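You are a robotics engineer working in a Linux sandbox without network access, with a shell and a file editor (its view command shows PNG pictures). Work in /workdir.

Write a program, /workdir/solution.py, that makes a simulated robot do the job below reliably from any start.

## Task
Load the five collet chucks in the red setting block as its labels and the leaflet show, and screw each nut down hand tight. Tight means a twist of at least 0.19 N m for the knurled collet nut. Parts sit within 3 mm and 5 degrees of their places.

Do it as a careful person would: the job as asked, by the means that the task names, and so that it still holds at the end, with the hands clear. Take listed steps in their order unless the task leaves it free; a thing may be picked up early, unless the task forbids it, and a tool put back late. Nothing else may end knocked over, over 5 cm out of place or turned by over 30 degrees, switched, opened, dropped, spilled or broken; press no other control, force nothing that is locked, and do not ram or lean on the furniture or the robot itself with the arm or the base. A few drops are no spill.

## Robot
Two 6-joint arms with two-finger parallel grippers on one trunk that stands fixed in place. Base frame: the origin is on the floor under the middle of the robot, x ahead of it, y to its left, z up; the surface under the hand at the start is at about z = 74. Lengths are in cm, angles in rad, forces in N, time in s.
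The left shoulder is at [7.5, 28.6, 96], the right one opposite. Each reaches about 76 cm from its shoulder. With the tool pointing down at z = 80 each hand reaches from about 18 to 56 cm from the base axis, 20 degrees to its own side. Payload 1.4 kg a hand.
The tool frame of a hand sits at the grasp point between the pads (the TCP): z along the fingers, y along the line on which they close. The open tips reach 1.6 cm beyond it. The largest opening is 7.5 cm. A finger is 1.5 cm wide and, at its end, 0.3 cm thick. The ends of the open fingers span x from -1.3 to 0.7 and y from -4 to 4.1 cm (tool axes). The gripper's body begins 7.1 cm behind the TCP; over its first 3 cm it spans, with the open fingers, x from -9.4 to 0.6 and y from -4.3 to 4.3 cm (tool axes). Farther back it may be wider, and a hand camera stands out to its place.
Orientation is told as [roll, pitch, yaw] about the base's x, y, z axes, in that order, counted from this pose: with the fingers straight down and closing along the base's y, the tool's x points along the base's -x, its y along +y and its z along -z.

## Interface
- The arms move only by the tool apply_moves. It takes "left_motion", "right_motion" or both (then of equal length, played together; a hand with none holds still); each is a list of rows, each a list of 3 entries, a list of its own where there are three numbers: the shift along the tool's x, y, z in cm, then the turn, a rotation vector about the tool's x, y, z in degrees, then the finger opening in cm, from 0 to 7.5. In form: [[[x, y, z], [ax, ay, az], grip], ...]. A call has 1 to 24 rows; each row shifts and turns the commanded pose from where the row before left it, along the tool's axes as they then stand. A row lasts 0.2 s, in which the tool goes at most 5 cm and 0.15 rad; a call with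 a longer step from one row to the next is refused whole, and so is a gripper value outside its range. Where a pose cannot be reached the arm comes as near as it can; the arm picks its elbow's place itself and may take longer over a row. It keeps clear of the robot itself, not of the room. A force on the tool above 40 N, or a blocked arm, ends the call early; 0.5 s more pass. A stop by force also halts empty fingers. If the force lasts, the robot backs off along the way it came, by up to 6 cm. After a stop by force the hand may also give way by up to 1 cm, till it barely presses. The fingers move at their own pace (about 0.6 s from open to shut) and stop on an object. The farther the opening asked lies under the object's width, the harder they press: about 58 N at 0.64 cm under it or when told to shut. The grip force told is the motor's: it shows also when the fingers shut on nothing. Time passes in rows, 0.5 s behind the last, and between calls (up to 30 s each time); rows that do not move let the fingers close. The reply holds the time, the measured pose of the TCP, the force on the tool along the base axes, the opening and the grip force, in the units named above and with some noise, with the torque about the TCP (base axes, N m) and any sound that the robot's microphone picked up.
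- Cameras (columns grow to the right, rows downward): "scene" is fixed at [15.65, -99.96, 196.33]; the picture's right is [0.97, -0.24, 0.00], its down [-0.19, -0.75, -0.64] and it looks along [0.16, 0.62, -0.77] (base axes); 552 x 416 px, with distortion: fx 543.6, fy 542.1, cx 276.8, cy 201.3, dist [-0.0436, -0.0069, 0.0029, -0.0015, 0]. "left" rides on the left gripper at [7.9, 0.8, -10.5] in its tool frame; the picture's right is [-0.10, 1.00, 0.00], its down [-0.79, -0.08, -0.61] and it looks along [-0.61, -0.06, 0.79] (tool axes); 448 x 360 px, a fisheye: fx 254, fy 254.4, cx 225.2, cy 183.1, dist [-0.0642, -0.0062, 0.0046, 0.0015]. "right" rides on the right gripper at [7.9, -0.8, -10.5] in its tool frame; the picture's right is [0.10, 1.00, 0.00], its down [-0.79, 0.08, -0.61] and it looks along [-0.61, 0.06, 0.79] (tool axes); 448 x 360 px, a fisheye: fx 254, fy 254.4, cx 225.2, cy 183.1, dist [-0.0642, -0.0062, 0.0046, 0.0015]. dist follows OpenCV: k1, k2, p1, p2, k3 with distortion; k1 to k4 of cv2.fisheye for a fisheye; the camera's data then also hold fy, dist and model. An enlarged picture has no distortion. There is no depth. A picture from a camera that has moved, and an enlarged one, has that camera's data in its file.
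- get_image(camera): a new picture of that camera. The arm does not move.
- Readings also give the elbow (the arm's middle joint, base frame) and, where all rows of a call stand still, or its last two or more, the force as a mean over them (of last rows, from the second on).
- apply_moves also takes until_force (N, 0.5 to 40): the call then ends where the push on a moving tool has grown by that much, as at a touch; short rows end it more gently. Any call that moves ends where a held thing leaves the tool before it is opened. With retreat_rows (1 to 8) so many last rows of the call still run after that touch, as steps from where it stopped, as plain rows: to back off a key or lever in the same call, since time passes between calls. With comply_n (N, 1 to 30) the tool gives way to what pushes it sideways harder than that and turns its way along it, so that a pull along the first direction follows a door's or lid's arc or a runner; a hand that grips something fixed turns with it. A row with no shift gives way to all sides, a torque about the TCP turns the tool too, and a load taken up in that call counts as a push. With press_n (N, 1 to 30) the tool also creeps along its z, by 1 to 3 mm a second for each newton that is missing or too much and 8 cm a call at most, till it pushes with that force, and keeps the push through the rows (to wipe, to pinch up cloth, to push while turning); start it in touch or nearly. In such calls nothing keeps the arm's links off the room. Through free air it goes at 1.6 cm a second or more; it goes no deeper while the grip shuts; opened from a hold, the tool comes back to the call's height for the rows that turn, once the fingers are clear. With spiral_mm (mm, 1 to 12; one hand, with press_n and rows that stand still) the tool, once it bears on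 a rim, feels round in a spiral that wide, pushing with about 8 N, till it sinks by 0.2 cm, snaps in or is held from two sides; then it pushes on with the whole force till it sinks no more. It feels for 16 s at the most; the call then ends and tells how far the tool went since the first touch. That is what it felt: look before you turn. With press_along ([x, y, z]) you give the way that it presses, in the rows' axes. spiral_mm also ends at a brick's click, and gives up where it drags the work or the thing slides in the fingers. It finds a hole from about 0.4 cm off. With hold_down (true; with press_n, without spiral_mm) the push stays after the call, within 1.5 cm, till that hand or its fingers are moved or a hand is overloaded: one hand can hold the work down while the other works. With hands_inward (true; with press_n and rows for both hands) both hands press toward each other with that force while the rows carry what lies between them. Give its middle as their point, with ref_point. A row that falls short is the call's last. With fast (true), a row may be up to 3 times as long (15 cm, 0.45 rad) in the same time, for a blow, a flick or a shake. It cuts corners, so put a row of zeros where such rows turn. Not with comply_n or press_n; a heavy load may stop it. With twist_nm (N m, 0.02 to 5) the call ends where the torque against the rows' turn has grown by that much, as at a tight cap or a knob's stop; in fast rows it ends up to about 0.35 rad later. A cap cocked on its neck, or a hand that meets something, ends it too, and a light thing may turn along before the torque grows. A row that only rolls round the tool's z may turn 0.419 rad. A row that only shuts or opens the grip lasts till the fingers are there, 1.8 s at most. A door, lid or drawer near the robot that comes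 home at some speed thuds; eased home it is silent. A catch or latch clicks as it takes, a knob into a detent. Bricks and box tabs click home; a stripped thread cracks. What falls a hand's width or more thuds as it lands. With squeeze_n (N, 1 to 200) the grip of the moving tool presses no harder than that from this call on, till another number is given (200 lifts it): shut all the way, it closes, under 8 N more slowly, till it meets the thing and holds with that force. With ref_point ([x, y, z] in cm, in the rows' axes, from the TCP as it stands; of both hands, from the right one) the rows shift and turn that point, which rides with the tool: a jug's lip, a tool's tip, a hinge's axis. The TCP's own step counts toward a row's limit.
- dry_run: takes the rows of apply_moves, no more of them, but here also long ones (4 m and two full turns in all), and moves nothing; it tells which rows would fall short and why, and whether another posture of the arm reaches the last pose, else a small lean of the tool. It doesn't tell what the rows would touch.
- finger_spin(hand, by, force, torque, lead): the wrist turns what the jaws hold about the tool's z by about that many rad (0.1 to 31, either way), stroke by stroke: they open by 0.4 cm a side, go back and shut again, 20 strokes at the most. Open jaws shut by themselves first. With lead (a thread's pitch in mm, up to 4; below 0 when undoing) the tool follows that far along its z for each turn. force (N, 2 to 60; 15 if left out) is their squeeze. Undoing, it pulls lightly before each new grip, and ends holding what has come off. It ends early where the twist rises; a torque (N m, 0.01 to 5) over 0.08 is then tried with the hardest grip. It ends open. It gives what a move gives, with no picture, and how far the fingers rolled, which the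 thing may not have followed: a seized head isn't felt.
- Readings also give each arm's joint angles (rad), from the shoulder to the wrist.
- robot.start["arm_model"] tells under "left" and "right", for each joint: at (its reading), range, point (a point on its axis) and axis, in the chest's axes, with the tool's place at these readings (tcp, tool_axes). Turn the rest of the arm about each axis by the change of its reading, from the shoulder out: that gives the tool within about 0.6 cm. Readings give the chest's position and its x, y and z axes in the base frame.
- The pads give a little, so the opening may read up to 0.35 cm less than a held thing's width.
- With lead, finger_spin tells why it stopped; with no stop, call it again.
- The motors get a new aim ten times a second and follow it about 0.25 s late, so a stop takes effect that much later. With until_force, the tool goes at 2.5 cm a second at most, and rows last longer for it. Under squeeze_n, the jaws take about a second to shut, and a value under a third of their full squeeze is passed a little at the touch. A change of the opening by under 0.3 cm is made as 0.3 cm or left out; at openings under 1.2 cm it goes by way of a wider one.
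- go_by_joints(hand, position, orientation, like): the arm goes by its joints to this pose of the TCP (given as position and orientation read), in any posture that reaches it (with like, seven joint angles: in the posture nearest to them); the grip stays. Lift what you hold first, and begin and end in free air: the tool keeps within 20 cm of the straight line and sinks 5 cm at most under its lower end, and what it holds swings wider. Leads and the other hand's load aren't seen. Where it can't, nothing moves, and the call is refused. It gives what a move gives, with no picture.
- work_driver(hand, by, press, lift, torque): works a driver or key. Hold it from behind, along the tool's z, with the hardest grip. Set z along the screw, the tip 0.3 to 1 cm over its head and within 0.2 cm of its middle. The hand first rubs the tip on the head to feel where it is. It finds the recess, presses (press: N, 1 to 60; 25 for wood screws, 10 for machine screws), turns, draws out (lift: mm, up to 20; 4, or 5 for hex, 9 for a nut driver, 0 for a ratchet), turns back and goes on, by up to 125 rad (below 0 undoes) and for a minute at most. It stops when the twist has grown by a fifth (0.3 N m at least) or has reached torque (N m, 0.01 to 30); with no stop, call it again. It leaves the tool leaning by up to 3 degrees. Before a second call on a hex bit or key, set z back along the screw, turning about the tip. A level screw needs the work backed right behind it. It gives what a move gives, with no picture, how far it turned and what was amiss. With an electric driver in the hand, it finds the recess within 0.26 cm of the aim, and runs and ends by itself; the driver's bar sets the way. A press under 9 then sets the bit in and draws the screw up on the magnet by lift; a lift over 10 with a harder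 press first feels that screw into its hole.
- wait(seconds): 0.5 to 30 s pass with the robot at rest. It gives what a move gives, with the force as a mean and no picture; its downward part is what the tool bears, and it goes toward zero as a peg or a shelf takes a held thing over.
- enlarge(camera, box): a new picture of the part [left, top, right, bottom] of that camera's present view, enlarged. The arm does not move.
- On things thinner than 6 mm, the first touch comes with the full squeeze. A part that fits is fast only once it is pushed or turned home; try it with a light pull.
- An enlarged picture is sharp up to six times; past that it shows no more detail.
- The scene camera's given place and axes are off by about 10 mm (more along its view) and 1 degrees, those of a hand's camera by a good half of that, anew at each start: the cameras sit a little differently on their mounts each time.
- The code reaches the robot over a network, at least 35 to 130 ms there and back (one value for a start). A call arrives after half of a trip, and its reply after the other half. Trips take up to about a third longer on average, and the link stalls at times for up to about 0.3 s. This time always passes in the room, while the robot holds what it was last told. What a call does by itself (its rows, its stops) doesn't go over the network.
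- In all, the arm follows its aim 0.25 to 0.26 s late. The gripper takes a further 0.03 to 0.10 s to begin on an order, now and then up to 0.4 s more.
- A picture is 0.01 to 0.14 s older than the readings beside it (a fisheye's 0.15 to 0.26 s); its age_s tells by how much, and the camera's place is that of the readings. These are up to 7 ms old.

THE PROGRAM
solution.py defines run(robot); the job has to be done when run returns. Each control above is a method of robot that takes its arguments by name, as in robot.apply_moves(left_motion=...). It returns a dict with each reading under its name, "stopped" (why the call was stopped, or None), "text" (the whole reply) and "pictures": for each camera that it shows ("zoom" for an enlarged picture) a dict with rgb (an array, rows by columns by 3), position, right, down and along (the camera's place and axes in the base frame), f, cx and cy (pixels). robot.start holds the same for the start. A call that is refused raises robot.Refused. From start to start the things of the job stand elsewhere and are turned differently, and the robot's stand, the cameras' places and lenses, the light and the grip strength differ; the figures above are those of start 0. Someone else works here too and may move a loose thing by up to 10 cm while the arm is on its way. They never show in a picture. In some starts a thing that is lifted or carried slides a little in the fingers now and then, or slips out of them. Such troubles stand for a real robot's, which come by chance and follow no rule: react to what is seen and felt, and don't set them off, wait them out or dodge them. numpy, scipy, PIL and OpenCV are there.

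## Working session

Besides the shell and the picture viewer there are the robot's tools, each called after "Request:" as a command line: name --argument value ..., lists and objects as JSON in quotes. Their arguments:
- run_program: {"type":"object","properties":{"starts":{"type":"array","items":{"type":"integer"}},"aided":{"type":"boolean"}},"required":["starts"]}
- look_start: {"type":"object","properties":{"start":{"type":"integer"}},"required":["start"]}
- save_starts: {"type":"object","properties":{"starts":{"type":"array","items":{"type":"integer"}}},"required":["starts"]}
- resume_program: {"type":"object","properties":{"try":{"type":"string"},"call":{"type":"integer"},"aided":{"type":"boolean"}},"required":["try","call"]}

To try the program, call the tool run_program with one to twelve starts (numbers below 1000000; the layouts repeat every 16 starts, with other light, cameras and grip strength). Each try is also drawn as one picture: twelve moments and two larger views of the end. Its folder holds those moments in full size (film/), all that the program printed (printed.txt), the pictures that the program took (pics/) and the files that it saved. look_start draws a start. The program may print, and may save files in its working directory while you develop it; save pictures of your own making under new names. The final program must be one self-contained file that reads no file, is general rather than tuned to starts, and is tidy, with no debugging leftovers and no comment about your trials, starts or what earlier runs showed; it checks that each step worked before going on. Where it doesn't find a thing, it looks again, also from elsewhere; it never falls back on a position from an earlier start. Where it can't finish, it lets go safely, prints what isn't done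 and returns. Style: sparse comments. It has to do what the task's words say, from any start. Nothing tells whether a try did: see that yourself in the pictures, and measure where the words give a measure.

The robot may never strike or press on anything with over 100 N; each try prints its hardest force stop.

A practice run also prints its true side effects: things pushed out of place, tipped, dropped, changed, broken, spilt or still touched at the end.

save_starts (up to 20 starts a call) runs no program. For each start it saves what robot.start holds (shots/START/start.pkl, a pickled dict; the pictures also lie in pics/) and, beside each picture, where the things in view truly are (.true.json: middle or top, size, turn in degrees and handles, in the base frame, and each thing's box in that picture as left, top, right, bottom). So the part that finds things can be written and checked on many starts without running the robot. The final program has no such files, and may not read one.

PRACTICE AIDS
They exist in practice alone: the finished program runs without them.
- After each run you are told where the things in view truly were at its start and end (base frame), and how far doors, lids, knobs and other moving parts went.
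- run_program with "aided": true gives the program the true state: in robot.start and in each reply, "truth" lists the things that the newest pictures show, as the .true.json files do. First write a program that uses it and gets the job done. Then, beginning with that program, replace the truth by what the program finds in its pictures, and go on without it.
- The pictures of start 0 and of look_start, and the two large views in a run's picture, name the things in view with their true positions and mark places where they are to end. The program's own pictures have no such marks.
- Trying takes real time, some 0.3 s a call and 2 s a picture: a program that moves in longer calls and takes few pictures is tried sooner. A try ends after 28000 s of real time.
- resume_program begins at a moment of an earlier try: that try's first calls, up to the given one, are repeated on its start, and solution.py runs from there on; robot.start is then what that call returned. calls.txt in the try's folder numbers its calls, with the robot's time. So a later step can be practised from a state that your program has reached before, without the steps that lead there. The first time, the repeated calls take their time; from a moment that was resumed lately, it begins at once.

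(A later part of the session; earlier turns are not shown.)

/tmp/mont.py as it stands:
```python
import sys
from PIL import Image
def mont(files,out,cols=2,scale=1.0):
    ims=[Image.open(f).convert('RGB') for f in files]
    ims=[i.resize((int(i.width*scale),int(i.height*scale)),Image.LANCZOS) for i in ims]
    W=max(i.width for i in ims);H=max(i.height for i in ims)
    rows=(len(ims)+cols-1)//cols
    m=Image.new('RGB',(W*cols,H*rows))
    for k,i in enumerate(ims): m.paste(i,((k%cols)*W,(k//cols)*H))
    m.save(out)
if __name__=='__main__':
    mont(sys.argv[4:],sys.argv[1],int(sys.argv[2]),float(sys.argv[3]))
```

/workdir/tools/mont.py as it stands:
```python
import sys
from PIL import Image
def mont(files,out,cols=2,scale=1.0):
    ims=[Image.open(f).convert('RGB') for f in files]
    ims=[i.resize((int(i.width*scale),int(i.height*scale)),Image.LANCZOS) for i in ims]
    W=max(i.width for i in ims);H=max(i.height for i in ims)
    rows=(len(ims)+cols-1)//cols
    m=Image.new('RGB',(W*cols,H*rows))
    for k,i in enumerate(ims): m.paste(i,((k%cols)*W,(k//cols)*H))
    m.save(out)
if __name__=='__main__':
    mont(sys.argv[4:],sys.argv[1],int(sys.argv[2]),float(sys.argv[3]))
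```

View /tmp/a.png

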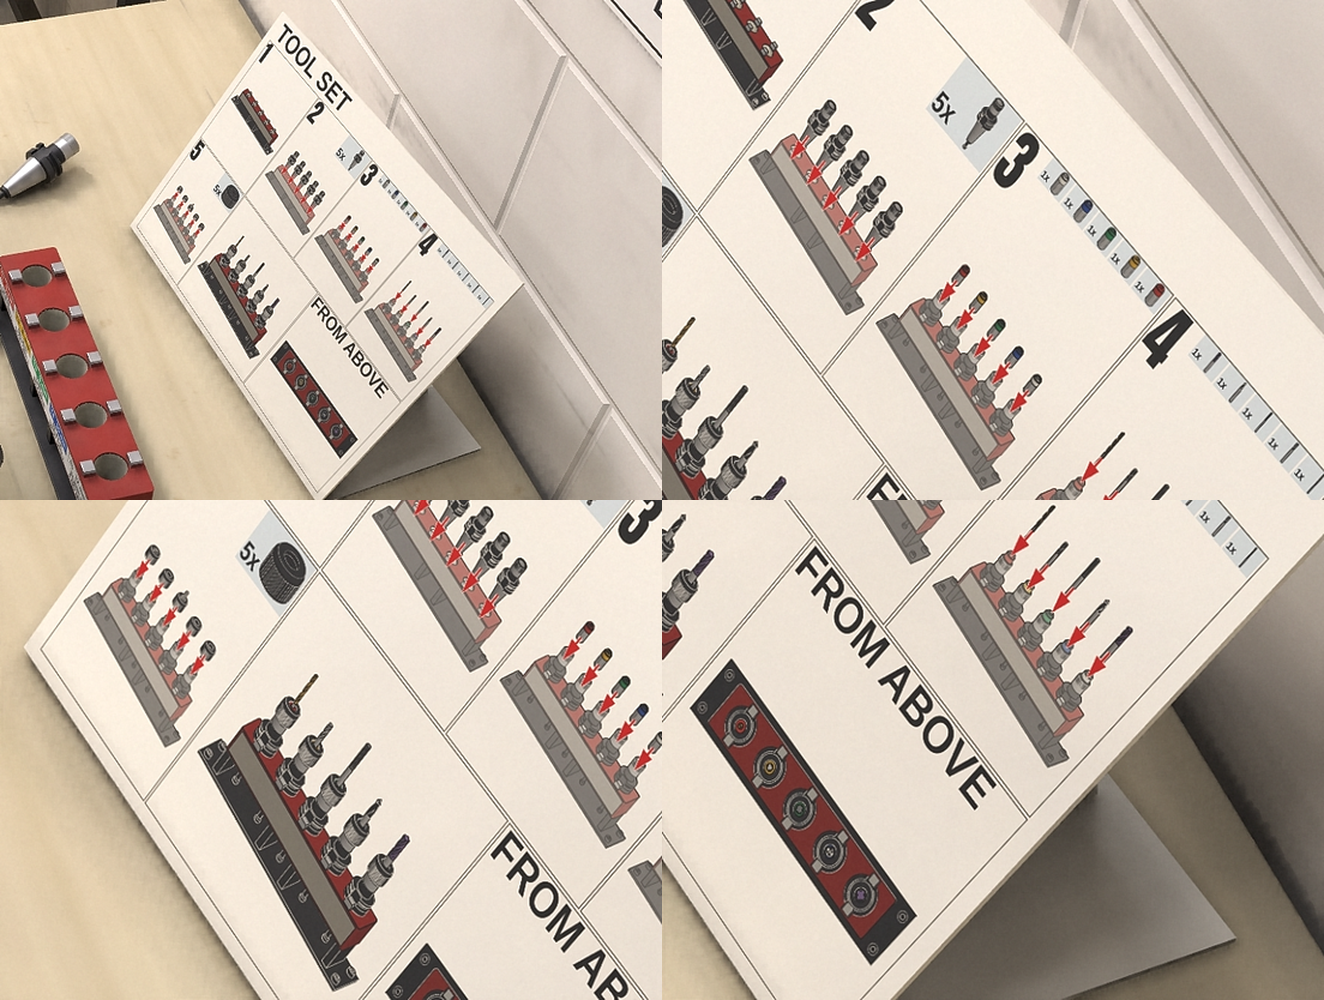

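View /tmp/b.png

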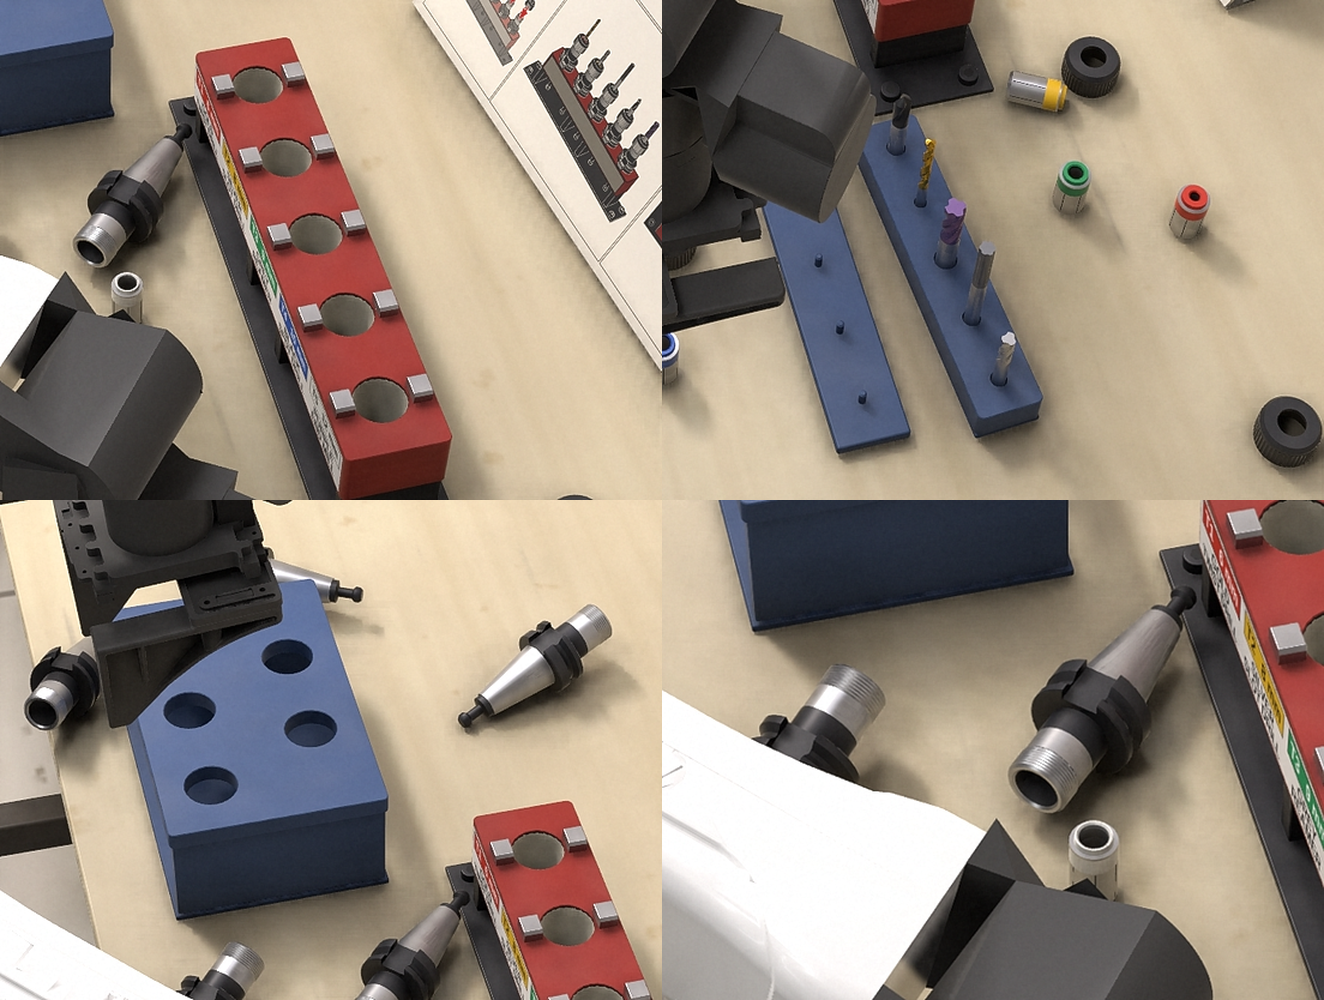

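View /tmp/sc0.png

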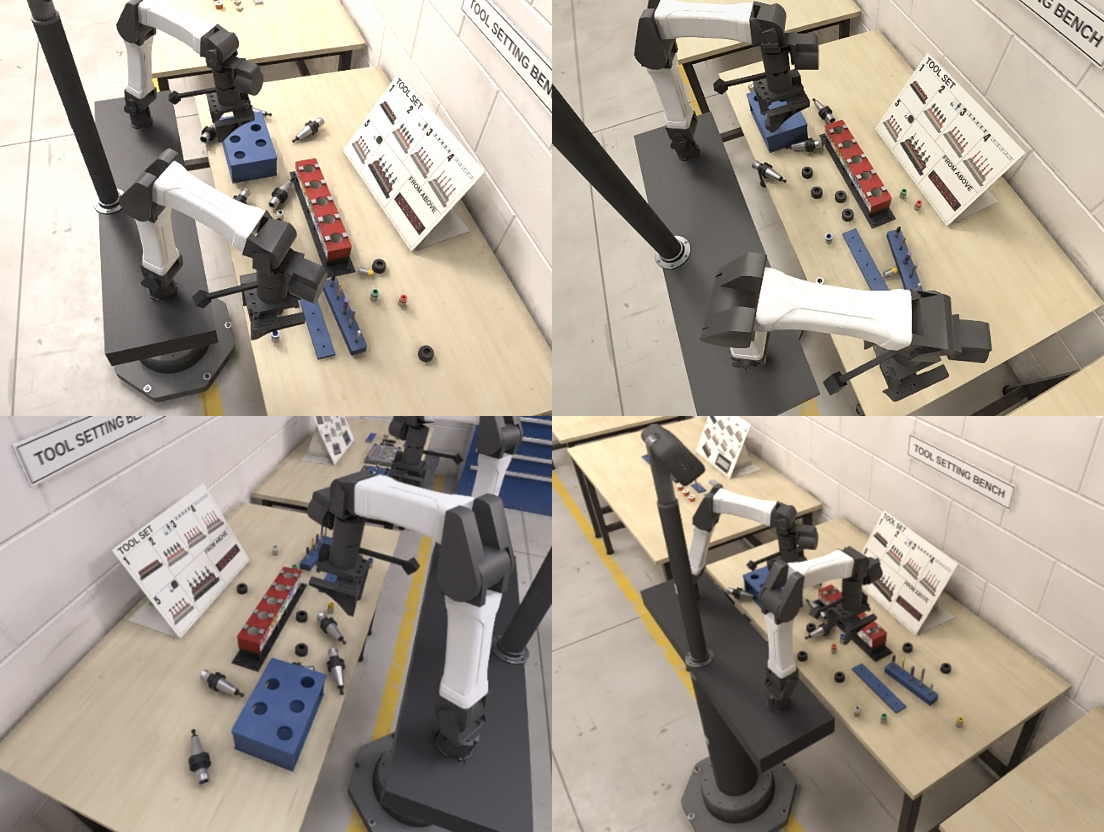

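View /tmp/sc1.png

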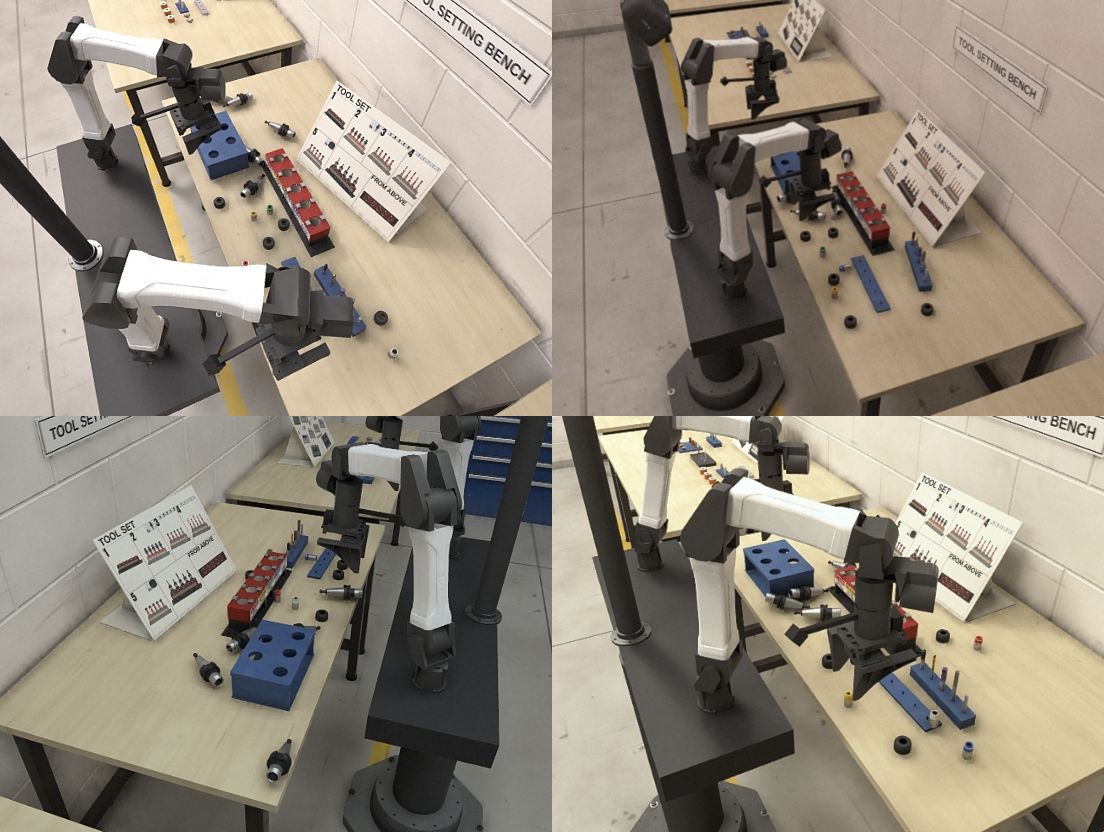

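View /tmp/sc2.png

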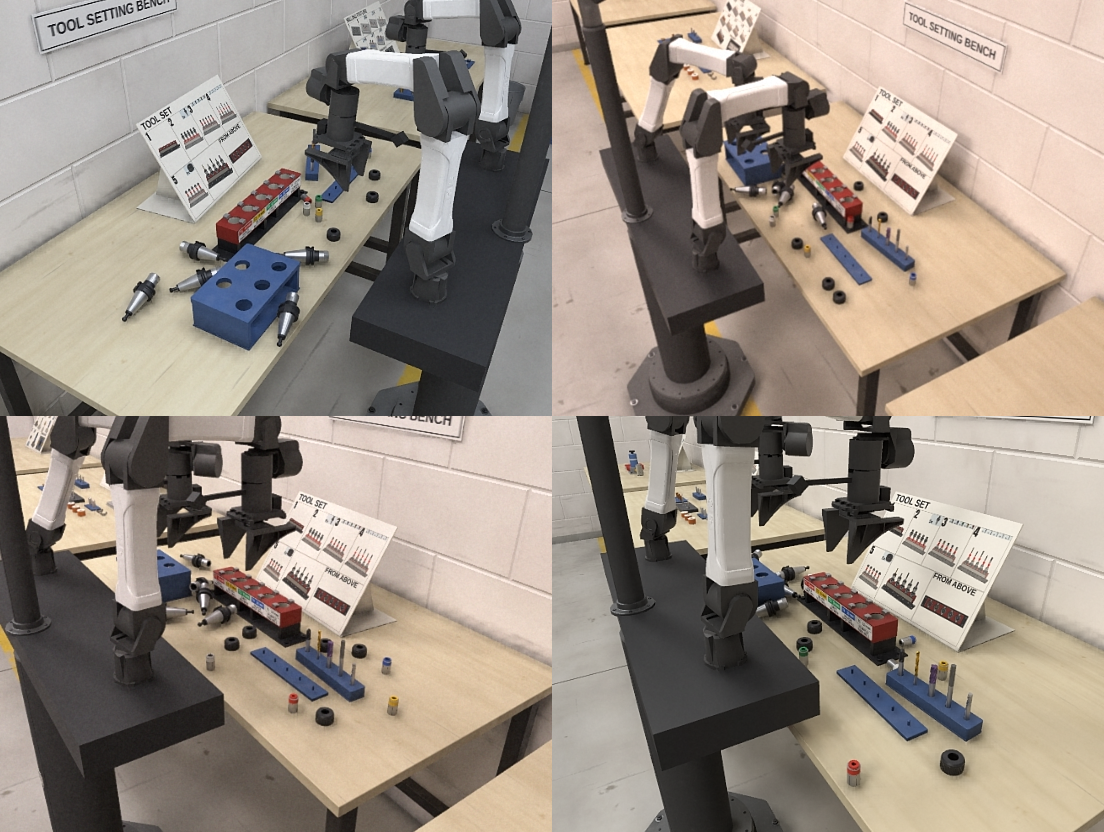

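View /tmp/sc3.png

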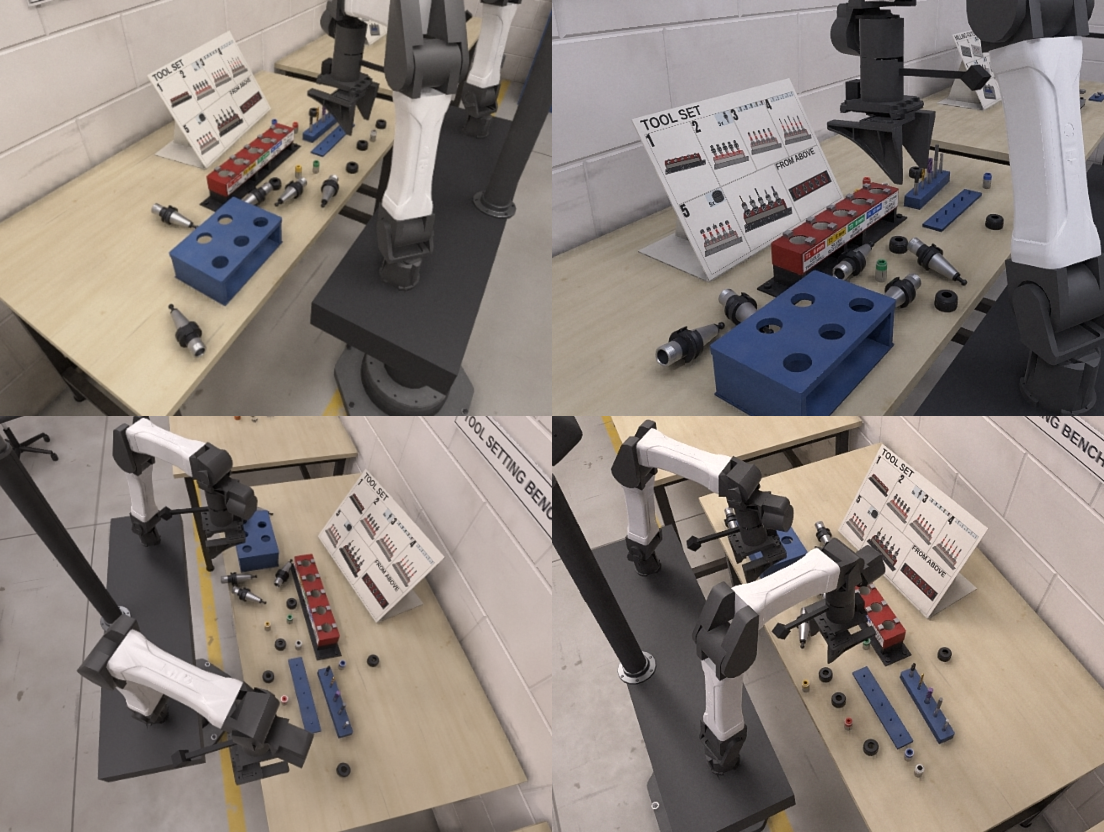

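```bash
cd /workdir; python3 - <<'EOF'
import json,pickle,glob
for s in range(16):
    d=pickle.load(open(f'shots/{s}/start.pkl','rb'))
    th={}
    for f in glob.glob(f'shots/{s}/pics/*.true.json'):
        for t in json.load(open(f))['things']:
            th[(t['name'],tuple(t['centre']))]=t
    print('==',s,'L',d['left_position'],'R',d['right_position'],'chest',d['chest position'],'cam',d['pictures']['scene']['position'])
    def fm(t): return '(%.0f,%.0f,%.1f t%d)'%(*t['centre'],t['tilt'])
    print('  chuck',' '.join(fm(t) for k,t in sorted(th.items()) if 'chuck' in k[0]))
    print('  collet',' '.join(k[0][:3]+fm(t) for k,t in sorted(th.items()) if k[0].endswith('collet')))
    print('  nut',' '.join(fm(t) for k,t in sorted(th.items()) if 'nut' in k[0]))
    print('  other',' '.join(k[0][:4]+fm(t) for k,t in sorted(th.items()) if 'collet' not in k[0]))
EOF
```

```text
== 0 L [26.34, 7.49, 99.32] R [23.15, -49.37, 99.16] chest [0.0, -0.01, 95.99] cam [ 15.65 -99.96 196.33]
  chuck (27,32,75.9 t77) (28,-2,75.9 t77) (42,37,76.2 t90) (43,1,76.2 t90) (57,24,75.9 t77)
  collet blu(30,-43,75.8 t0) gre(57,-38,75.8 t0) red(63,-41,75.8 t0) whi(40,-8,75.8 t0) yel(57,-31,74.9 t90)
  nut (61,-30,75.1 t0)
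  other blac(47,-33,78.4 t0) gold(47,-37,79.0 t0) grey(48,-45,79.6 t0) purp(48,-41,78.5 t0) silv(48,-49,78.0 t0)
== 1 L [28.6, 17.33, 102.55] R [27.25, -44.72, 99.02] chest [0.01, -0.02, 96.01] cam [ 16.7  -49.81 171.36]
  chuck (26,20,76.2 t90) (33,33,81.0 t0) (38,60,76.2 t90) (40,26,75.9 t77) (52,38,76.2 t90)
  collet blu(34,-8,75.8 t0) gre(61,-4,75.8 t0) red(62,-9,75.8 t0) whi(27,-19,75.8 t0) yel(45,-24,75.0 t91)
  nut (37,16,75.1 t0)
  other blac(51,-15,78.4 t0) gold(50,-19,79.0 t0) grey(49,-27,79.6 t0) purp(50,-23,78.5 t0) silv(48,-31,78.0 t0)
== 2 L [31.36, 11.65, 99.25] R [25.55, -47.38, 99.22] chest [0.01, -0.01, 96.0] cam [ 22.6   75.26 153.98]
  chuck (33,13,75.9 t77) (38,-1,76.2 t90) (44,18,76.0 t76) (54,46,76.2 t90) (58,28,76.2 t90)
  collet blu(35,-37,75.8 t0) gre(58,-23,75.8 t0) red(40,-41,75.8 t0) whi(69,-32,75.8 t0) yel(41,-10,75.8 t0)
  nut (71,-9,75.1 t0)
  other blac(56,-29,78.4 t0) gold(55,-33,79.0 t0) grey(54,-41,79.6 t0) purp(55,-37,78.5 t0) silv(54,-45,78.0 t0)
== 3 L [27.24, 2.55, 99.33] R [28.83, -26.97, 99.27] chest [0.01, 0.0, 95.99] cam [ -41.75 -120.58  208.6 ]
  chuck (27,32,76.0 t80) (39,-3,76.2 t90) (45,8,76.2 t90) (50,43,76.0 t76) (53,25,76.2 t90)
  collet blu(44,-10,75.8 t0) gre(33,-46,75.8 t0) red(38,-13,75.8 t0) whi(28,-39,75.8 t0) yel(51,-60,75.8 t0)
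  nut (38,2,75.1 t0)
  other blac(49,-31,78.4 t0) gold(49,-35,79.0 t0) grey(50,-43,79.6 t0) purp(50,-39,78.5 t0) silv(51,-47,78.0 t0)
== 4 L [29.19, 16.13, 99.3] R [27.97, -43.87, 101.44] chest [-0.0, -0.01, 96.0] cam [ 22.39 -59.52 174.17]
  chuck (46,10,75.9 t77) (50,24,76.2 t90) (50,55,76.0 t76) (56,50,76.3 t90) (64,30,76.2 t90)
  collet blu(35,-21,75.8 t0) gre(47,-0,75.8 t0) red(34,-15,75.8 t0) whi(58,-52,75.8 t0) yel(42,-1,75.8 t0)
  nut (42,-11,75.1 t0)
  other blac(52,-26,78.4 t0) gold(53,-30,79.0 t0) grey(53,-38,79.6 t0) purp(53,-34,78.5 t0) silv(53,-42,78.0 t0)
== 5 L [28.76, 42.29, 99.13] R [28.33, -17.7, 99.3] chest [-0.0, 0.01, 95.99] cam [  -3.34 -131.97  197.47]
  chuck (36,17,75.9 t77) (38,5,76.2 t90) (50,8,76.2 t90) (54,40,75.9 t77) (63,33,76.2 t90)
  collet blu(42,-22,75.0 t91) gre(37,-14,75.8 t0) red(64,-0,75.8 t0) whi(47,2,75.8 t0) yel(35,-32,75.8 t0)
  nut (44,-6,75.1 t0)
  other blac(65,-21,78.4 t0) gold(64,-25,79.0 t0) grey(62,-33,79.6 t0) purp(63,-29,78.5 t0) silv(62,-37,78.0 t0)
== 6 L [26.4, 7.08, 99.29] R [24.46, -48.39, 99.28] chest [0.02, 0.02, 96.01] cam [ 10.06 117.89 160.02]
  chuck (31,50,75.9 t77) (34,-14,76.2 t90) (39,8,76.0 t76) (53,16,76.2 t90) (57,30,76.2 t90)
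  collet blu(48,-34,74.9 t90) red(51,-6,75.8 t0) whi(45,-4,75.8 t0) yel(42,-54,75.8 t0)
  nut (36,-2,75.1 t0) (37,-32,75.1 t0)
  other blac(55,-28,78.4 t0) gold(55,-32,79.0 t0) grey(55,-40,79.6 t0) purp(55,-36,78.5 t0) silv(55,-44,78.0 t0)
== 7 L [31.29, 11.44, 99.29] R [23.91, -48.74, 99.21] chest [0.01, 0.0, 96.0] cam [  -8.6  -108.56  158.62]
  chuck (38,10,75.9 t77) (43,39,75.9 t77) (43,2,76.2 t90) (46,12,75.9 t77) (61,20,76.2 t90)
  collet blu(48,-55,75.8 t0) gre(42,-9,75.8 t0) red(73,-28,75.8 t0) whi(47,-46,76.6 t0) yel(34,-32,75.8 t0)
  nut (44,-19,75.1 t0)
  other blac(54,-31,78.4 t0) gold(54,-35,79.0 t0) grey(54,-43,79.6 t0) purp(54,-39,78.5 t0) silv(54,-47,78.0 t0)
== 8 L [28.15, 17.8, 99.23] R [29.56, -40.92, 99.06] chest [-0.02, -0.01, 95.99] cam [ -8.82 115.05 157.6 ]
  chuck (31,41,75.9 t77) (38,21,76.3 t93) (55,41,75.9 t77) (59,32,76.2 t90) (62,51,75.9 t77)
  collet blu(45,-40,75.8 t0) gre(46,-4,75.8 t0) red(50,-5,74.9 t90) whi(47,1,75.8 t0) yel(43,2,75.8 t0)
  nut (43,24,75.1 t0)
  other blac(55,-18,78.4 t0) gold(57,-22,79.0 t0) grey(60,-29,79.6 t0) purp(58,-25,78.5 t0) silv(62,-33,78.0 t0)
== 9 L [27.14, 1.74, 99.39] R [29.92, -25.69, 103.34] chest [-0.01, -0.01, 96.01] cam [ -18.48 -137.38  182.26]
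  chuck (33,10,76.2 t90) (42,0,76.3 t90) (44,7,75.9 t77) (48,-15,76.2 t90) (50,17,76.0 t76)
  collet blu(57,-52,75.8 t0) gre(36,-6,75.8 t0) red(54,-23,76.8 t6) whi(33,-10,75.8 t0) yel(36,-28,75.8 t0)
  nut (66,-23,75.1 t0)
  other blac(57,-29,78.4 t0) gold(58,-33,79.0 t0) grey(59,-41,79.6 t0) purp(58,-37,78.5 t0) silv(59,-45,78.0 t0)
== 10 L [27.33, 1.87, 99.36] R [29.89, -25.68, 102.19] chest [-0.0, 0.01, 96.01] cam [ -22.08 -109.38  138.4 ]
  chuck (31,9,76.2 t90) (40,0,76.2 t90) (42,11,76.0 t76) (47,21,76.0 t76) (55,41,76.2 t90)
  collet blu(59,-41,75.8 t0) red(33,-41,75.8 t0) whi(28,-18,75.8 t0) yel(49,-52,75.8 t0)
  nut (36,-47,75.1 t0) (36,-12,75.1 t0)
  other blac(48,-27,78.4 t0) gold(47,-31,79.0 t0) grey(47,-39,79.6 t0) purp(47,-35,78.5 t0) silv(47,-43,78.0 t0)
== 11 L [26.39, 7.25, 99.3] R [30.29, -25.22, 99.28] chest [0.0, -0.0, 96.0] cam [ -8.44 -93.35 124.53]
  chuck (25,4,75.9 t77) (34,40,75.9 t77) (35,12,76.2 t90) (42,12,76.2 t90) (43,24,76.2 t90)
  collet blu(48,-25,74.9 t90) gre(24,-21,75.8 t0) red(16,-53,75.8 t0) whi(39,-32,74.9 t90) yel(46,-39,75.8 t0)
  nut (33,-9,75.1 t0)
  other blac(37,-37,78.4 t0) gold(37,-41,79.0 t0) grey(38,-49,79.6 t0) purp(38,-45,78.5 t0) silv(38,-53,78.0 t0)
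== 12 L [25.58, 9.49, 101.47] R [26.63, -45.38, 98.89] chest [0.01, -0.02, 96.0] cam [ -1.32  80.66 142.99]
  chuck (33,4,76.2 t90) (36,55,76.2 t90) (41,10,76.2 t90) (48,17,75.9 t77) (60,33,75.9 t77)
  collet blu(65,-19,75.8 t0) gre(42,-5,75.8 t0) red(58,-21,75.8 t0) whi(34,-30,75.8 t0) yel(44,0,75.8 t0)
  nut (36,-24,75.1 t0)
  other blac(52,-20,78.4 t0) gold(52,-24,79.0 t0) grey(52,-32,79.6 t0) purp(52,-28,78.5 t0) silv(52,-36,78.0 t0)
== 13 L [31.06, 12.25, 99.29] R [25.98, -46.76, 99.1] chest [-0.0, -0.01, 96.0] cam [  0.85  75.34 123.8 ]
  chuck (33,-3,75.9 t77) (34,11,76.2 t90) (45,4,76.2 t90) (49,28,76.2 t90) (52,36,75.9 t77)
  collet blu(39,-46,75.8 t0) gre(40,5,75.8 t0) red(62,-27,75.8 t0) whi(56,-26,75.8 t0)
  nut (27,6,75.1 t0) (42,-6,75.1 t0)
  other blac(49,-27,78.4 t0) gold(49,-31,79.0 t0) grey(50,-39,79.6 t0) purp(50,-35,78.5 t0) silv(50,-43,78.0 t0)
== 14 L [26.23, 7.86, 102.59] R [25.3, -47.14, 99.06] chest [-0.01, 0.0, 96.0] cam [ 28.92 -59.95 174.05]
  chuck (33,15,76.2 t90) (36,7,76.2 t90) (38,37,81.0 t0) (46,48,75.9 t77) (49,15,76.2 t90)
  collet blu(59,-23,75.8 t0) gre(47,-4,75.8 t0) red(39,-30,75.8 t0) whi(47,-14,75.8 t0) yel(39,-6,75.8 t0)
  nut (42,-12,75.1 t0)
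  other blac(53,-25,78.4 t0) gold(53,-29,79.0 t0) grey(54,-37,79.6 t0) purp(53,-33,78.5 t0) silv(54,-41,78.0 t0)
== 15 L [26.3, 7.02, 99.29] R [33.17, -21.33, 99.24] chest [-0.01, 0.01, 96.01] cam [  6.84 -79.04 194.01]
  chuck (34,45,76.0 t76) (38,-0,76.2 t90) (40,15,76.2 t90) (49,11,76.2 t90) (58,27,75.9 t77)
  collet blu(44,-43,75.8 t0) gre(50,-12,75.8 t0) red(36,-30,75.8 t0) whi(45,-48,75.8 t0) yel(31,-16,75.8 t0)
  nut (37,-15,75.1 t0)
  other blac(56,-26,78.4 t0) gold(55,-30,79.0 t0) grey(55,-38,79.6 t0) purp(55,-34,78.5 t0) silv(55,-42,78.0 t0)
```

```bash
cd /workdir; cat > solution.py <<'EOF'
import numpy as np, time, os, pickle, sys
from PIL import Image
from scipy.spatial.transform import Rotation as Rot
R0=np.diag([-1.,1,-1])
def pose(r,h):
    return np.array(r[h+'_position']), Rot.from_euler('xyz',r[h+'_orientation']).as_matrix()@R0
def run(robot):
    print(os.getcwd(), os.cpu_count(), sys.version)
    r=robot.start
    def T(name,f,**k):
        t=time.time(); r=f(**k); dt=time.time()-t
        print('---',name,'%.2f s'%dt, 'pics',list(r.get('pictures',{}).keys()) , 'stopped',r['stopped'])
        return r
    r=T('zero',robot.apply_moves,left_motion=[[[0,0,0],[0,0,0],7.5]])
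    print(r['text'])
    for i in range(3):
        r=T('zero',robot.apply_moves,left_motion=[[[0,0,0],[0,0,0],7.5]])
        print(r['left_position'],r['left_orientation'],r['clock'])
    r=T('mv',robot.apply_moves,left_motion=[[[-2,0,0],[0,0,0],7.5]]*4)
    print(r['text'])
    for i in range(3):
        r=T('zero',robot.apply_moves,left_motion=[[[0,0,0],[0,0,0],7.5]])
        print(r['left_position'],r['left_orientation'],r['clock'])
    for i in range(8):
        r=T('small',robot.apply_moves,left_motion=[[[0,-0.1,0],[0,0,0],7.5]])
        print(r['left_position'],r['left_orientation'],r['clock'],r['left_ft_force'])
    for i in range(8):
        r=T('small',robot.apply_moves,left_motion=[[[0,0,0.1],[0,0,0],7.5]])
        print(r['left_position'],r['left_orientation'],r['clock'],r['left_ft_force'])
    for i in range(8):
        r=T('small',robot.apply_moves,left_motion=[[[0,0,-0.1],[0,0,0],7.5]])
        print(r['left_position'],r['left_orientation'],r['clock'],r['left_ft_force'])
    r=T('wait',robot.wait,seconds=1)
    print(r['text'])
    r=T('dry',robot.dry_run,left_motion=[[[-60,0,0],[0,0,0],7.5]])
    print(r)
    r=T('mv',robot.apply_moves,left_motion=[[[0,-3,2],[0,0,0],7.5]]*4)
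    print(r['text'])
    r=T('img',robot.get_image,camera='left')
    print(r['text'])
    for b in [[0,0,448,360],[150,150,300,270],[150,200,300,320],[75,150,225,270],[225,150,375,270]]:
        r=T('enl',robot.enlarge,camera='left',box=b)
        p=r['pictures']['zoom']
        print({a:(v if a!='rgb' else v.shape) for a,v in p.items()})
    r=T('mv',robot.apply_moves,left_motion=[[[0,0,0],[0,0,0],0]]*1)
    print(r['text'])
    r=T('img',robot.get_image,camera='left')
    r=T('enl',robot.enlarge,camera='left',box=[150,120,300,240])
    r=T('enl',robot.enlarge,camera='scene',box=[150,60,330,200])
EOF
```

```text
(no output)
```

Request:
run_program --starts '[0]'

```text
start 0: the program ran to its end; ended at 34 s after 45 calls; force stops 0; side effects: none; picture: runs/003_start0/film.png
truly, at the start (base frame, cm): collet chuck middle [26.6, 31.9, 75.9], turned -30.0 degrees; red collet middle [63.2, -41.4, 75.8], turned 23.0 degrees; gold twist drill middle [47.3, -37.4, 79.0], turned -86.0 degrees; collet chuck middle [41.9, 37.4, 76.2], turned -117.0 degrees; yellow collet middle [57.3, -30.6, 74.9], turned 61.0 degrees; silver slot drill middle [48.1, -49.3, 78.0], turned -86.0 degrees; collet chuck middle [42.7, 0.8, 76.2], turned -44.0 degrees; green collet middle [56.8, -38.1, 75.8], turned -51.0 degrees; grey reamer middle [47.9, -45.3, 79.6], turned -86.0 degrees; collet chuck middle [28.1, -1.7, 75.9], turned 134.0 degrees; blue collet middle [29.9, -43.1, 75.8], turned -128.0 degrees; black spot drill middle [47.0, -33.4, 78.4], turned -86.0 degrees; collet chuck middle [57.0, 24.5, 75.9], turned 113.0 degrees; white collet middle [39.8, -7.7, 75.8], turned -10.0 degrees; purple end mill middle [47.6, -41.4, 78.5], turned -86.0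 degrees; knurled collet nut middle [61.3, -29.7, 75.1], turned -138.0 degrees
truly, at the end (base frame, cm): collet chuck middle [26.6, 31.9, 75.9], turned -30.0 degrees; red collet middle [63.2, -41.4, 75.8], turned 23.0 degrees; gold twist drill middle [47.3, -37.4, 79.0], turned -86.0 degrees; collet chuck middle [41.9, 37.4, 76.2], turned -117.0 degrees; yellow collet middle [57.3, -30.6, 74.9], turned 61.0 degrees; silver slot drill middle [48.1, -49.3, 78.0], turned -86.0 degrees; collet chuck middle [42.7, 0.8, 76.2], turned -44.0 degrees; green collet middle [56.8, -38.1, 75.8], turned -51.0 degrees; grey reamer middle [47.9, -45.3, 79.6], turned -86.0 degrees; collet chuck middle [28.1, -1.7, 75.9], turned 134.0 degrees; blue collet middle [29.9, -43.1, 75.8], turned -128.0 degrees; black spot drill middle [47.0, -33.4, 78.4], turned -86.0 degrees; collet chuck middle [57.0, 24.5, 75.9], turned 113.0 degrees; white collet middle [39.8, -7.7, 75.8], turned -10.0 degrees; purple end mill middle [47.6, -41.4, 78.5], turned -86.0 degrees; knurled collet nut middle [61.3, -29.7, 75.1], turned -138.0 degrees
eft'] stopped None
taken
--- enl 0.94 s pics ['zoom'] stopped None
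{'position': array([ 26.53,  -4.49, 101.99]), 'right': array([ 0.101 ,  0.9949, -0.0018]), 'down': array([ 0.7826, -0.0783,  0.6177]), 'along': array([ 0.6144, -0.0637, -0.7865]), 'f': 104.5, 'cx': 223.8, 'cy': 223.8, 'age_s': 0.203, 'rgb': (448, 448, 3)}
--- enl 0.93 s pics ['zoom'] stopped None
{'position': array([ 26.53,  -4.49, 102.  ]), 'right': array([ 0.101 ,  0.9949, -0.0019]), 'down': array([ 0.7825, -0.0783,  0.6178]), 'along': array([ 0.6145, -0.0638, -0.7864]), 'f': 695.2, 'cx': 224.5, 'cy': 141.3, 'age_s': 0.177, 'rgb': (448, 448, 3)}
--- enl 0.82 s pics ['zoom'] stopped None
{'position': array([ 26.53,  -4.49, 102.  ]), 'right': array([ 0.101 ,  0.9949, -0.0019]), 'down': array([ 0.7825, -0.0782,  0.6178]), 'along': array([ 0.6145, -0.0639, -0.7864]), 'f': 638.3, 'cx': 224.5, 'cy': -1.7, 'age_s': 0.207, 'rgb': (448, 448, 3)}
--- enl 0.95 s pics ['zoom'] stopped None
{'position': array([ 26.53,  -4.49, 102.  ]), 'right': array([ 0.101 ,  0.9949, -0.0019]), 'down': array([ 0.7825, -0.0782,  0.6178]), 'along': array([ 0.6145, -0.0639, -0.7864]), 'f': 606.9, 'cx': 448.1, 'cy': 141.0, 'age_s': 0.208, 'rgb': (448, 448, 3)}
--- enl 0.84 s pics ['zoom'] stopped None
{'position': array([ 26.53,  -4.49, 102.  ]), 'right': array([ 0.101 ,  0.9949, -0.0019]), 'down': array([ 0.7825, -0.0782,  0.6178]), 'along': array([ 0.6145, -0.0639, -0.7864]), 'f': 607.9, 'cx': 0.5, 'cy': 141.0, 'age_s': 0.205, 'rgb': (448, 448, 3)}
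--- mv 1.13 s pics [] stopped None
clock: 33.5
left_position: [34.49, -5.22, 91.2]
left_orientation: [0.002, -0.002, -0.003]
left_ft_force: [1.8, -2.4, 1.5]
left_mean force: [1.44, -1.14, 0.22]
left_torque: [0.02, 0.01, -0.03]
left_width: 0.0
left_grasp_force: 44.8
left_joint angles: [0.82, 0.935, 0.0, 0.735, 1.471, 1.574, 0.819]
left_elbow: [21.81, 12.99, 111.69]
right_position: [23.15, -49.37, 99.15]
right_orientation: [-0.014, 0.002, -0.002]
right_ft_force: [1.4, 0.2, 0.5]
right_mean force: [-0.24, 0.31, -0.02]
right_torque: [-0.02, -0.01, 0.0]
right_width: 7.5
right_grasp_force: 0.0
right_joint angles: [-0.726, 0.061, 0.0, 1.717, 1.356, 1.583, -0.724]
right_elbow: [8.69, -32.4, 122.4]
left joints allow a turn about the tool's z of: [0.349, -1.222]
chest position: [0.0, -0.01, 95.99]
chest axes: [[1.0, 0.0, 0.0], [0.0, 1.0, 0.0], [0.0, 0.0, 1.0]]
--- img 1.19 s pics ['left'] stopped None
--- enl 1.02 s pics ['zoom'] stopped None
--- enl 0.77 s pics ['zoom'] stopped None
```

```bash
cd /workdir; R=runs/003_start0; head -150 $R/printed.txt | grep -v '^right\|^chest' | cut -c1-900; head -20 $R/calls.txt; ls $R/pics
```

```text
/workdir/runs/003_start0 2 3.13.15 (main, Aug  5 2026, 12:25:43) [GCC 15.3.0]
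--- zero 1.27 s pics [] stopped None
clock: 1.3
left_position: [26.36, 7.49, 99.32]
left_orientation: [-0.001, -0.005, -0.002]
left_ft_force: [0.6, -1.2, 0.7]
left_mean force: [0.06, 0.09, -0.1]
left_torque: [0.0, 0.01, -0.02]
left_width: 7.5
left_grasp_force: 0.0
left_joint angles: [0.74, 0.237, 0.0, 1.504, 1.395, 1.574, 0.738]
left_elbow: [12.1, 24.39, 121.69]
left joints allow a turn about the tool's z of: [2.967, -1.222]
--- zero 0.83 s pics [] stopped None
[26.36, 7.49, 99.32] [-0.001, -0.005, -0.002] 2.1
--- zero 0.72 s pics [] stopped None
[26.36, 7.49, 99.32] [-0.001, -0.005, -0.002] 3.0
--- zero 0.74 s pics [] stopped None
[26.36, 7.49, 99.32] [-0.001, -0.005, -0.002] 3.8
--- mv 1.34 s pics [] stopped None
clock: 5.2
left_position: [34.12, 7.46, 99.38]
left_orientation: [0.0, -0.007, 0.0]
left_ft_force: [-4.1, 3.1, -2.2]
left_torque: [0.02, -0.05, 0.08]
left_width: 7.5
left_grasp_force: 0.0
left_joint angles: [0.607, 0.496, 0.0, 1.147, 1.494, 1.576, 0.607]
left_elbow: [17.89, 21.72, 119.19]
left joints allow a turn about the tool's z of: [2.793, -1.396]
--- zero 1.67 s pics [] stopped None
[34.14, 7.45, 99.35] [0.0, -0.007, -0.002] 6.1
--- zero 0.83 s pics [] stopped None
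[34.14, 7.45, 99.35] [0.0, -0.007, -0.002] 6.9
--- zero 0.75 s pics [] stopped None
[34.14, 7.45, 99.35] [0.0, -0.007, -0.002] 7.7
--- small 0.84 s pics [] stopped None
[34.28, 7.33, 99.41] [0.0, -0.009, -0.002] 8.6 [-2.2, 1.3, -2.0]
--- small 0.82 s pics [] stopped None
[34.34, 7.21, 99.37] [0.0, -0.009, -0.004] 9.4 [-2.6, 2.2, -1.3]
--- small 0.88 s pics [] stopped None
[34.33, 7.23, 99.41] [0.0, -0.009, -0.004] 10.2 [-1.9, 1.1, -1.1]
--- small 1.58 s pics [] stopped None
[34.43, 7.17, 99.46] [0.0, -0.009, 0.0] 11.2 [2.4, -2.3, 0.8]
--- small 0.84 s pics [] stopped None
[34.44, 7.03, 99.4] [0.0, -0.009, -0.003] 12.0 [-2.0, 2.8, -1.5]
--- small 0.82 s pics [] stopped None
[34.42, 6.98, 99.38] [0.0, -0.007, -0.002] 12.8 [-0.9, 1.6, -1.6]
--- small 0.79 s pics [] stopped None
[34.39, 6.95, 99.37] [0.0, -0.009, -0.002] 13.7 [-1.8, 1.1, -0.2]
--- small 0.92 s pics [] stopped None
[34.42, 6.85, 99.35] [0.0, -0.007, -0.002] 14.7 [-6.7, 4.7, -3.5]
--- small 0.79 s pics [] stopped None
[34.46, 6.81, 99.34] [0.0, -0.009, -0.002] 15.5 [0.1, 0.8, 0.0]
--- small 1.45 s pics [] stopped None
[34.46, 6.82, 99.34] [0.0, -0.009, -0.002] 16.3 [-0.6, 1.6, -0.3]
--- small 0.74 s pics [] stopped None
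[34.38, 6.81, 99.16] [0.0, -0.007, -0.002] 17.2 [0.1, -0.4, 1.0]
--- small 0.79 s pics [] stopped None
[34.4, 6.8, 99.12] [0.0, -0.007, -0.002] 18.0 [0.8, -0.5, 2.1]
--- small 0.89 s pics [] stopped None
[34.36, 6.81, 98.86] [0.003, -0.004, -0.002] 18.8 [1.7, -0.5, 1.0]
--- small 0.94 s pics [] stopped None
[34.34, 6.78, 98.77] [0.003, -0.004, -0.002] 19.7 [-3.8, 2.8, -2.7]
--- small 0.86 s pics [] stopped None
[34.37, 6.8, 98.72] [0.003, -0.004, -0.002] 20.5 [2.4, -1.5, 1.2]
--- small 1.44 s pics [] stopped None
[34.37, 6.76, 98.61] [0.003, -0.004, -0.002] 21.3 [0.0, 1.7, -0.3]
--- small 0.75 s pics [] stopped None
[34.38, 6.79, 98.62] [0.003, -0.004, -0.002] 22.2 [-1.9, 0.8, -0.7]
--- small 0.68 s pics [] stopped None
[34.38, 6.79, 98.64] [0.003, -0.004, -0.002] 23.0 [-0.1, 0.9, -0.9]
--- small 0.75 s pics [] stopped None
[34.36, 6.79, 98.69] [0.003, -0.004, -0.002] 23.9 [-1.2, 0.9, -1.1]
--- small 0.77 s pics [] stopped None
[34.38, 6.79, 98.81] [0.002, -0.005, -0.002] 24.7 [-0.9, 1.5, -1.5]
--- small 0.80 s pics [] stopped None
[34.36, 6.78, 98.98] [0.002, -0.005, -0.002] 25.5 [-1.4, 1.1, -1.9]
--- small 1.33 s pics [] stopped None
[34.4, 6.77, 99.17] [0.0, -0.007, -0.002] 26.4 [0.6, -0.4, 0.4]
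--- small 0.66 s pics [] stopped None
[34.35, 6.78, 99.22] [0.002, -0.005, -0.002] 27.2 [-1.4, 1.1, -1.3]
--- small 0.75 s pics [] stopped None
[34.35, 6.76, 99.37] [0.0, -0.008, -0.002] 28.1 [0.2, 0.3, -0.3]
--- wait 1.32 s pics [] stopped None
clock: 29.7
left_position: [34.35, 6.74, 99.36]
left_orientation: [0.0, -0.008, -0.002]
left_ft_force: [-1.1, 0.8, -1.6]
left_mean force: [-1.41, 1.46, -0.81]
left_torque: [-0.01, -0.05, -0.02]
left_width: 7.5
left_grasp_force: 0.1
left_joint angles: [0.62, 0.525, 0.0, 1.103, 1.506, 1.576, 0.618]
left_elbow: [18.39, 21.12, 118.81]
--- dry 0.27 s pics [] stopped None
{'stopped': None, 'text': 'left hand would fall short: row 1 (row 1: joint 4 at its end (1 is at the shoulder); short by 58.7 cm and 0.0 rad; no clear posture reaches the last pose from here)', 'left hand would fall short': 'row 1 (row 1: joint 4 at its end (1 is at the shoulder); short by 58.7 cm and 0.0 rad; no clear posture reaches the last pose from here)', 'pictures': {}}
--- mv 1.56 s pics [] stopped None
clock: 31.4
left_position: [34.45, -5.19, 91.54]
left_orientation: [-0.002, -0.005, -0.002]
left_ft_force: [-7.3, 8.3, -2.8]
left_torque: [-0.05, -0.03, -0.08]
left_width: 7.5
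left_grasp_force: 0.1
left_joint angles: [0.82, 0.927, 0.0, 0.737, 1.475, 1.574, 0.819]
left_elbow: [21.7, 13.11, 111.88]
left joints allow a turn about the tool's z of: [0.349, -1.222]
1 1.3 s apply_moves
2 2.1 s apply_moves
3 3.0 s apply_moves
4 3.8 s apply_moves
5 5.2 s apply_moves
6 6.1 s apply_moves
7 6.9 s apply_moves
8 7.7 s apply_moves
9 8.6 s apply_moves
10 9.4 s apply_moves
11 10.2 s apply_moves
12 11.2 s apply_moves
13 12.0 s apply_moves
14 12.8 s apply_moves
15 13.7 s apply_moves
16 14.7 s apply_moves
17 15.5 s apply_moves
18 16.3 s apply_moves
19 17.2 s apply_moves
20 18.0 s apply_moves
000_left.json
000_left.png
000_right.json
000_right.png
000_scene.json
000_scene.png
042_left.json
042_left.png
043_zoom.json
043_zoom.png
044_zoom.json
044_zoom.png
045_zoom.json
045_zoom.png
046_zoom.json
046_zoom.png
047_zoom.json
047_zoom.png
049_left.json
049_left.png
050_zoom.json
050_zoom.png
051_zoom.json
051_zoom.png
```

```bash
cd /workdir; R=runs/003_start0/pics; python3 tools/mont.py /tmp/a.png 3 1 $R/042_left.png $R/043_zoom.png $R/044_zoom.png $R/045_zoom.png $R/046_zoom.png $R/047_zoom.png $R/049_left.png $R/050_zoom.png $R/051_zoom.png
```

```text
(no output)
```

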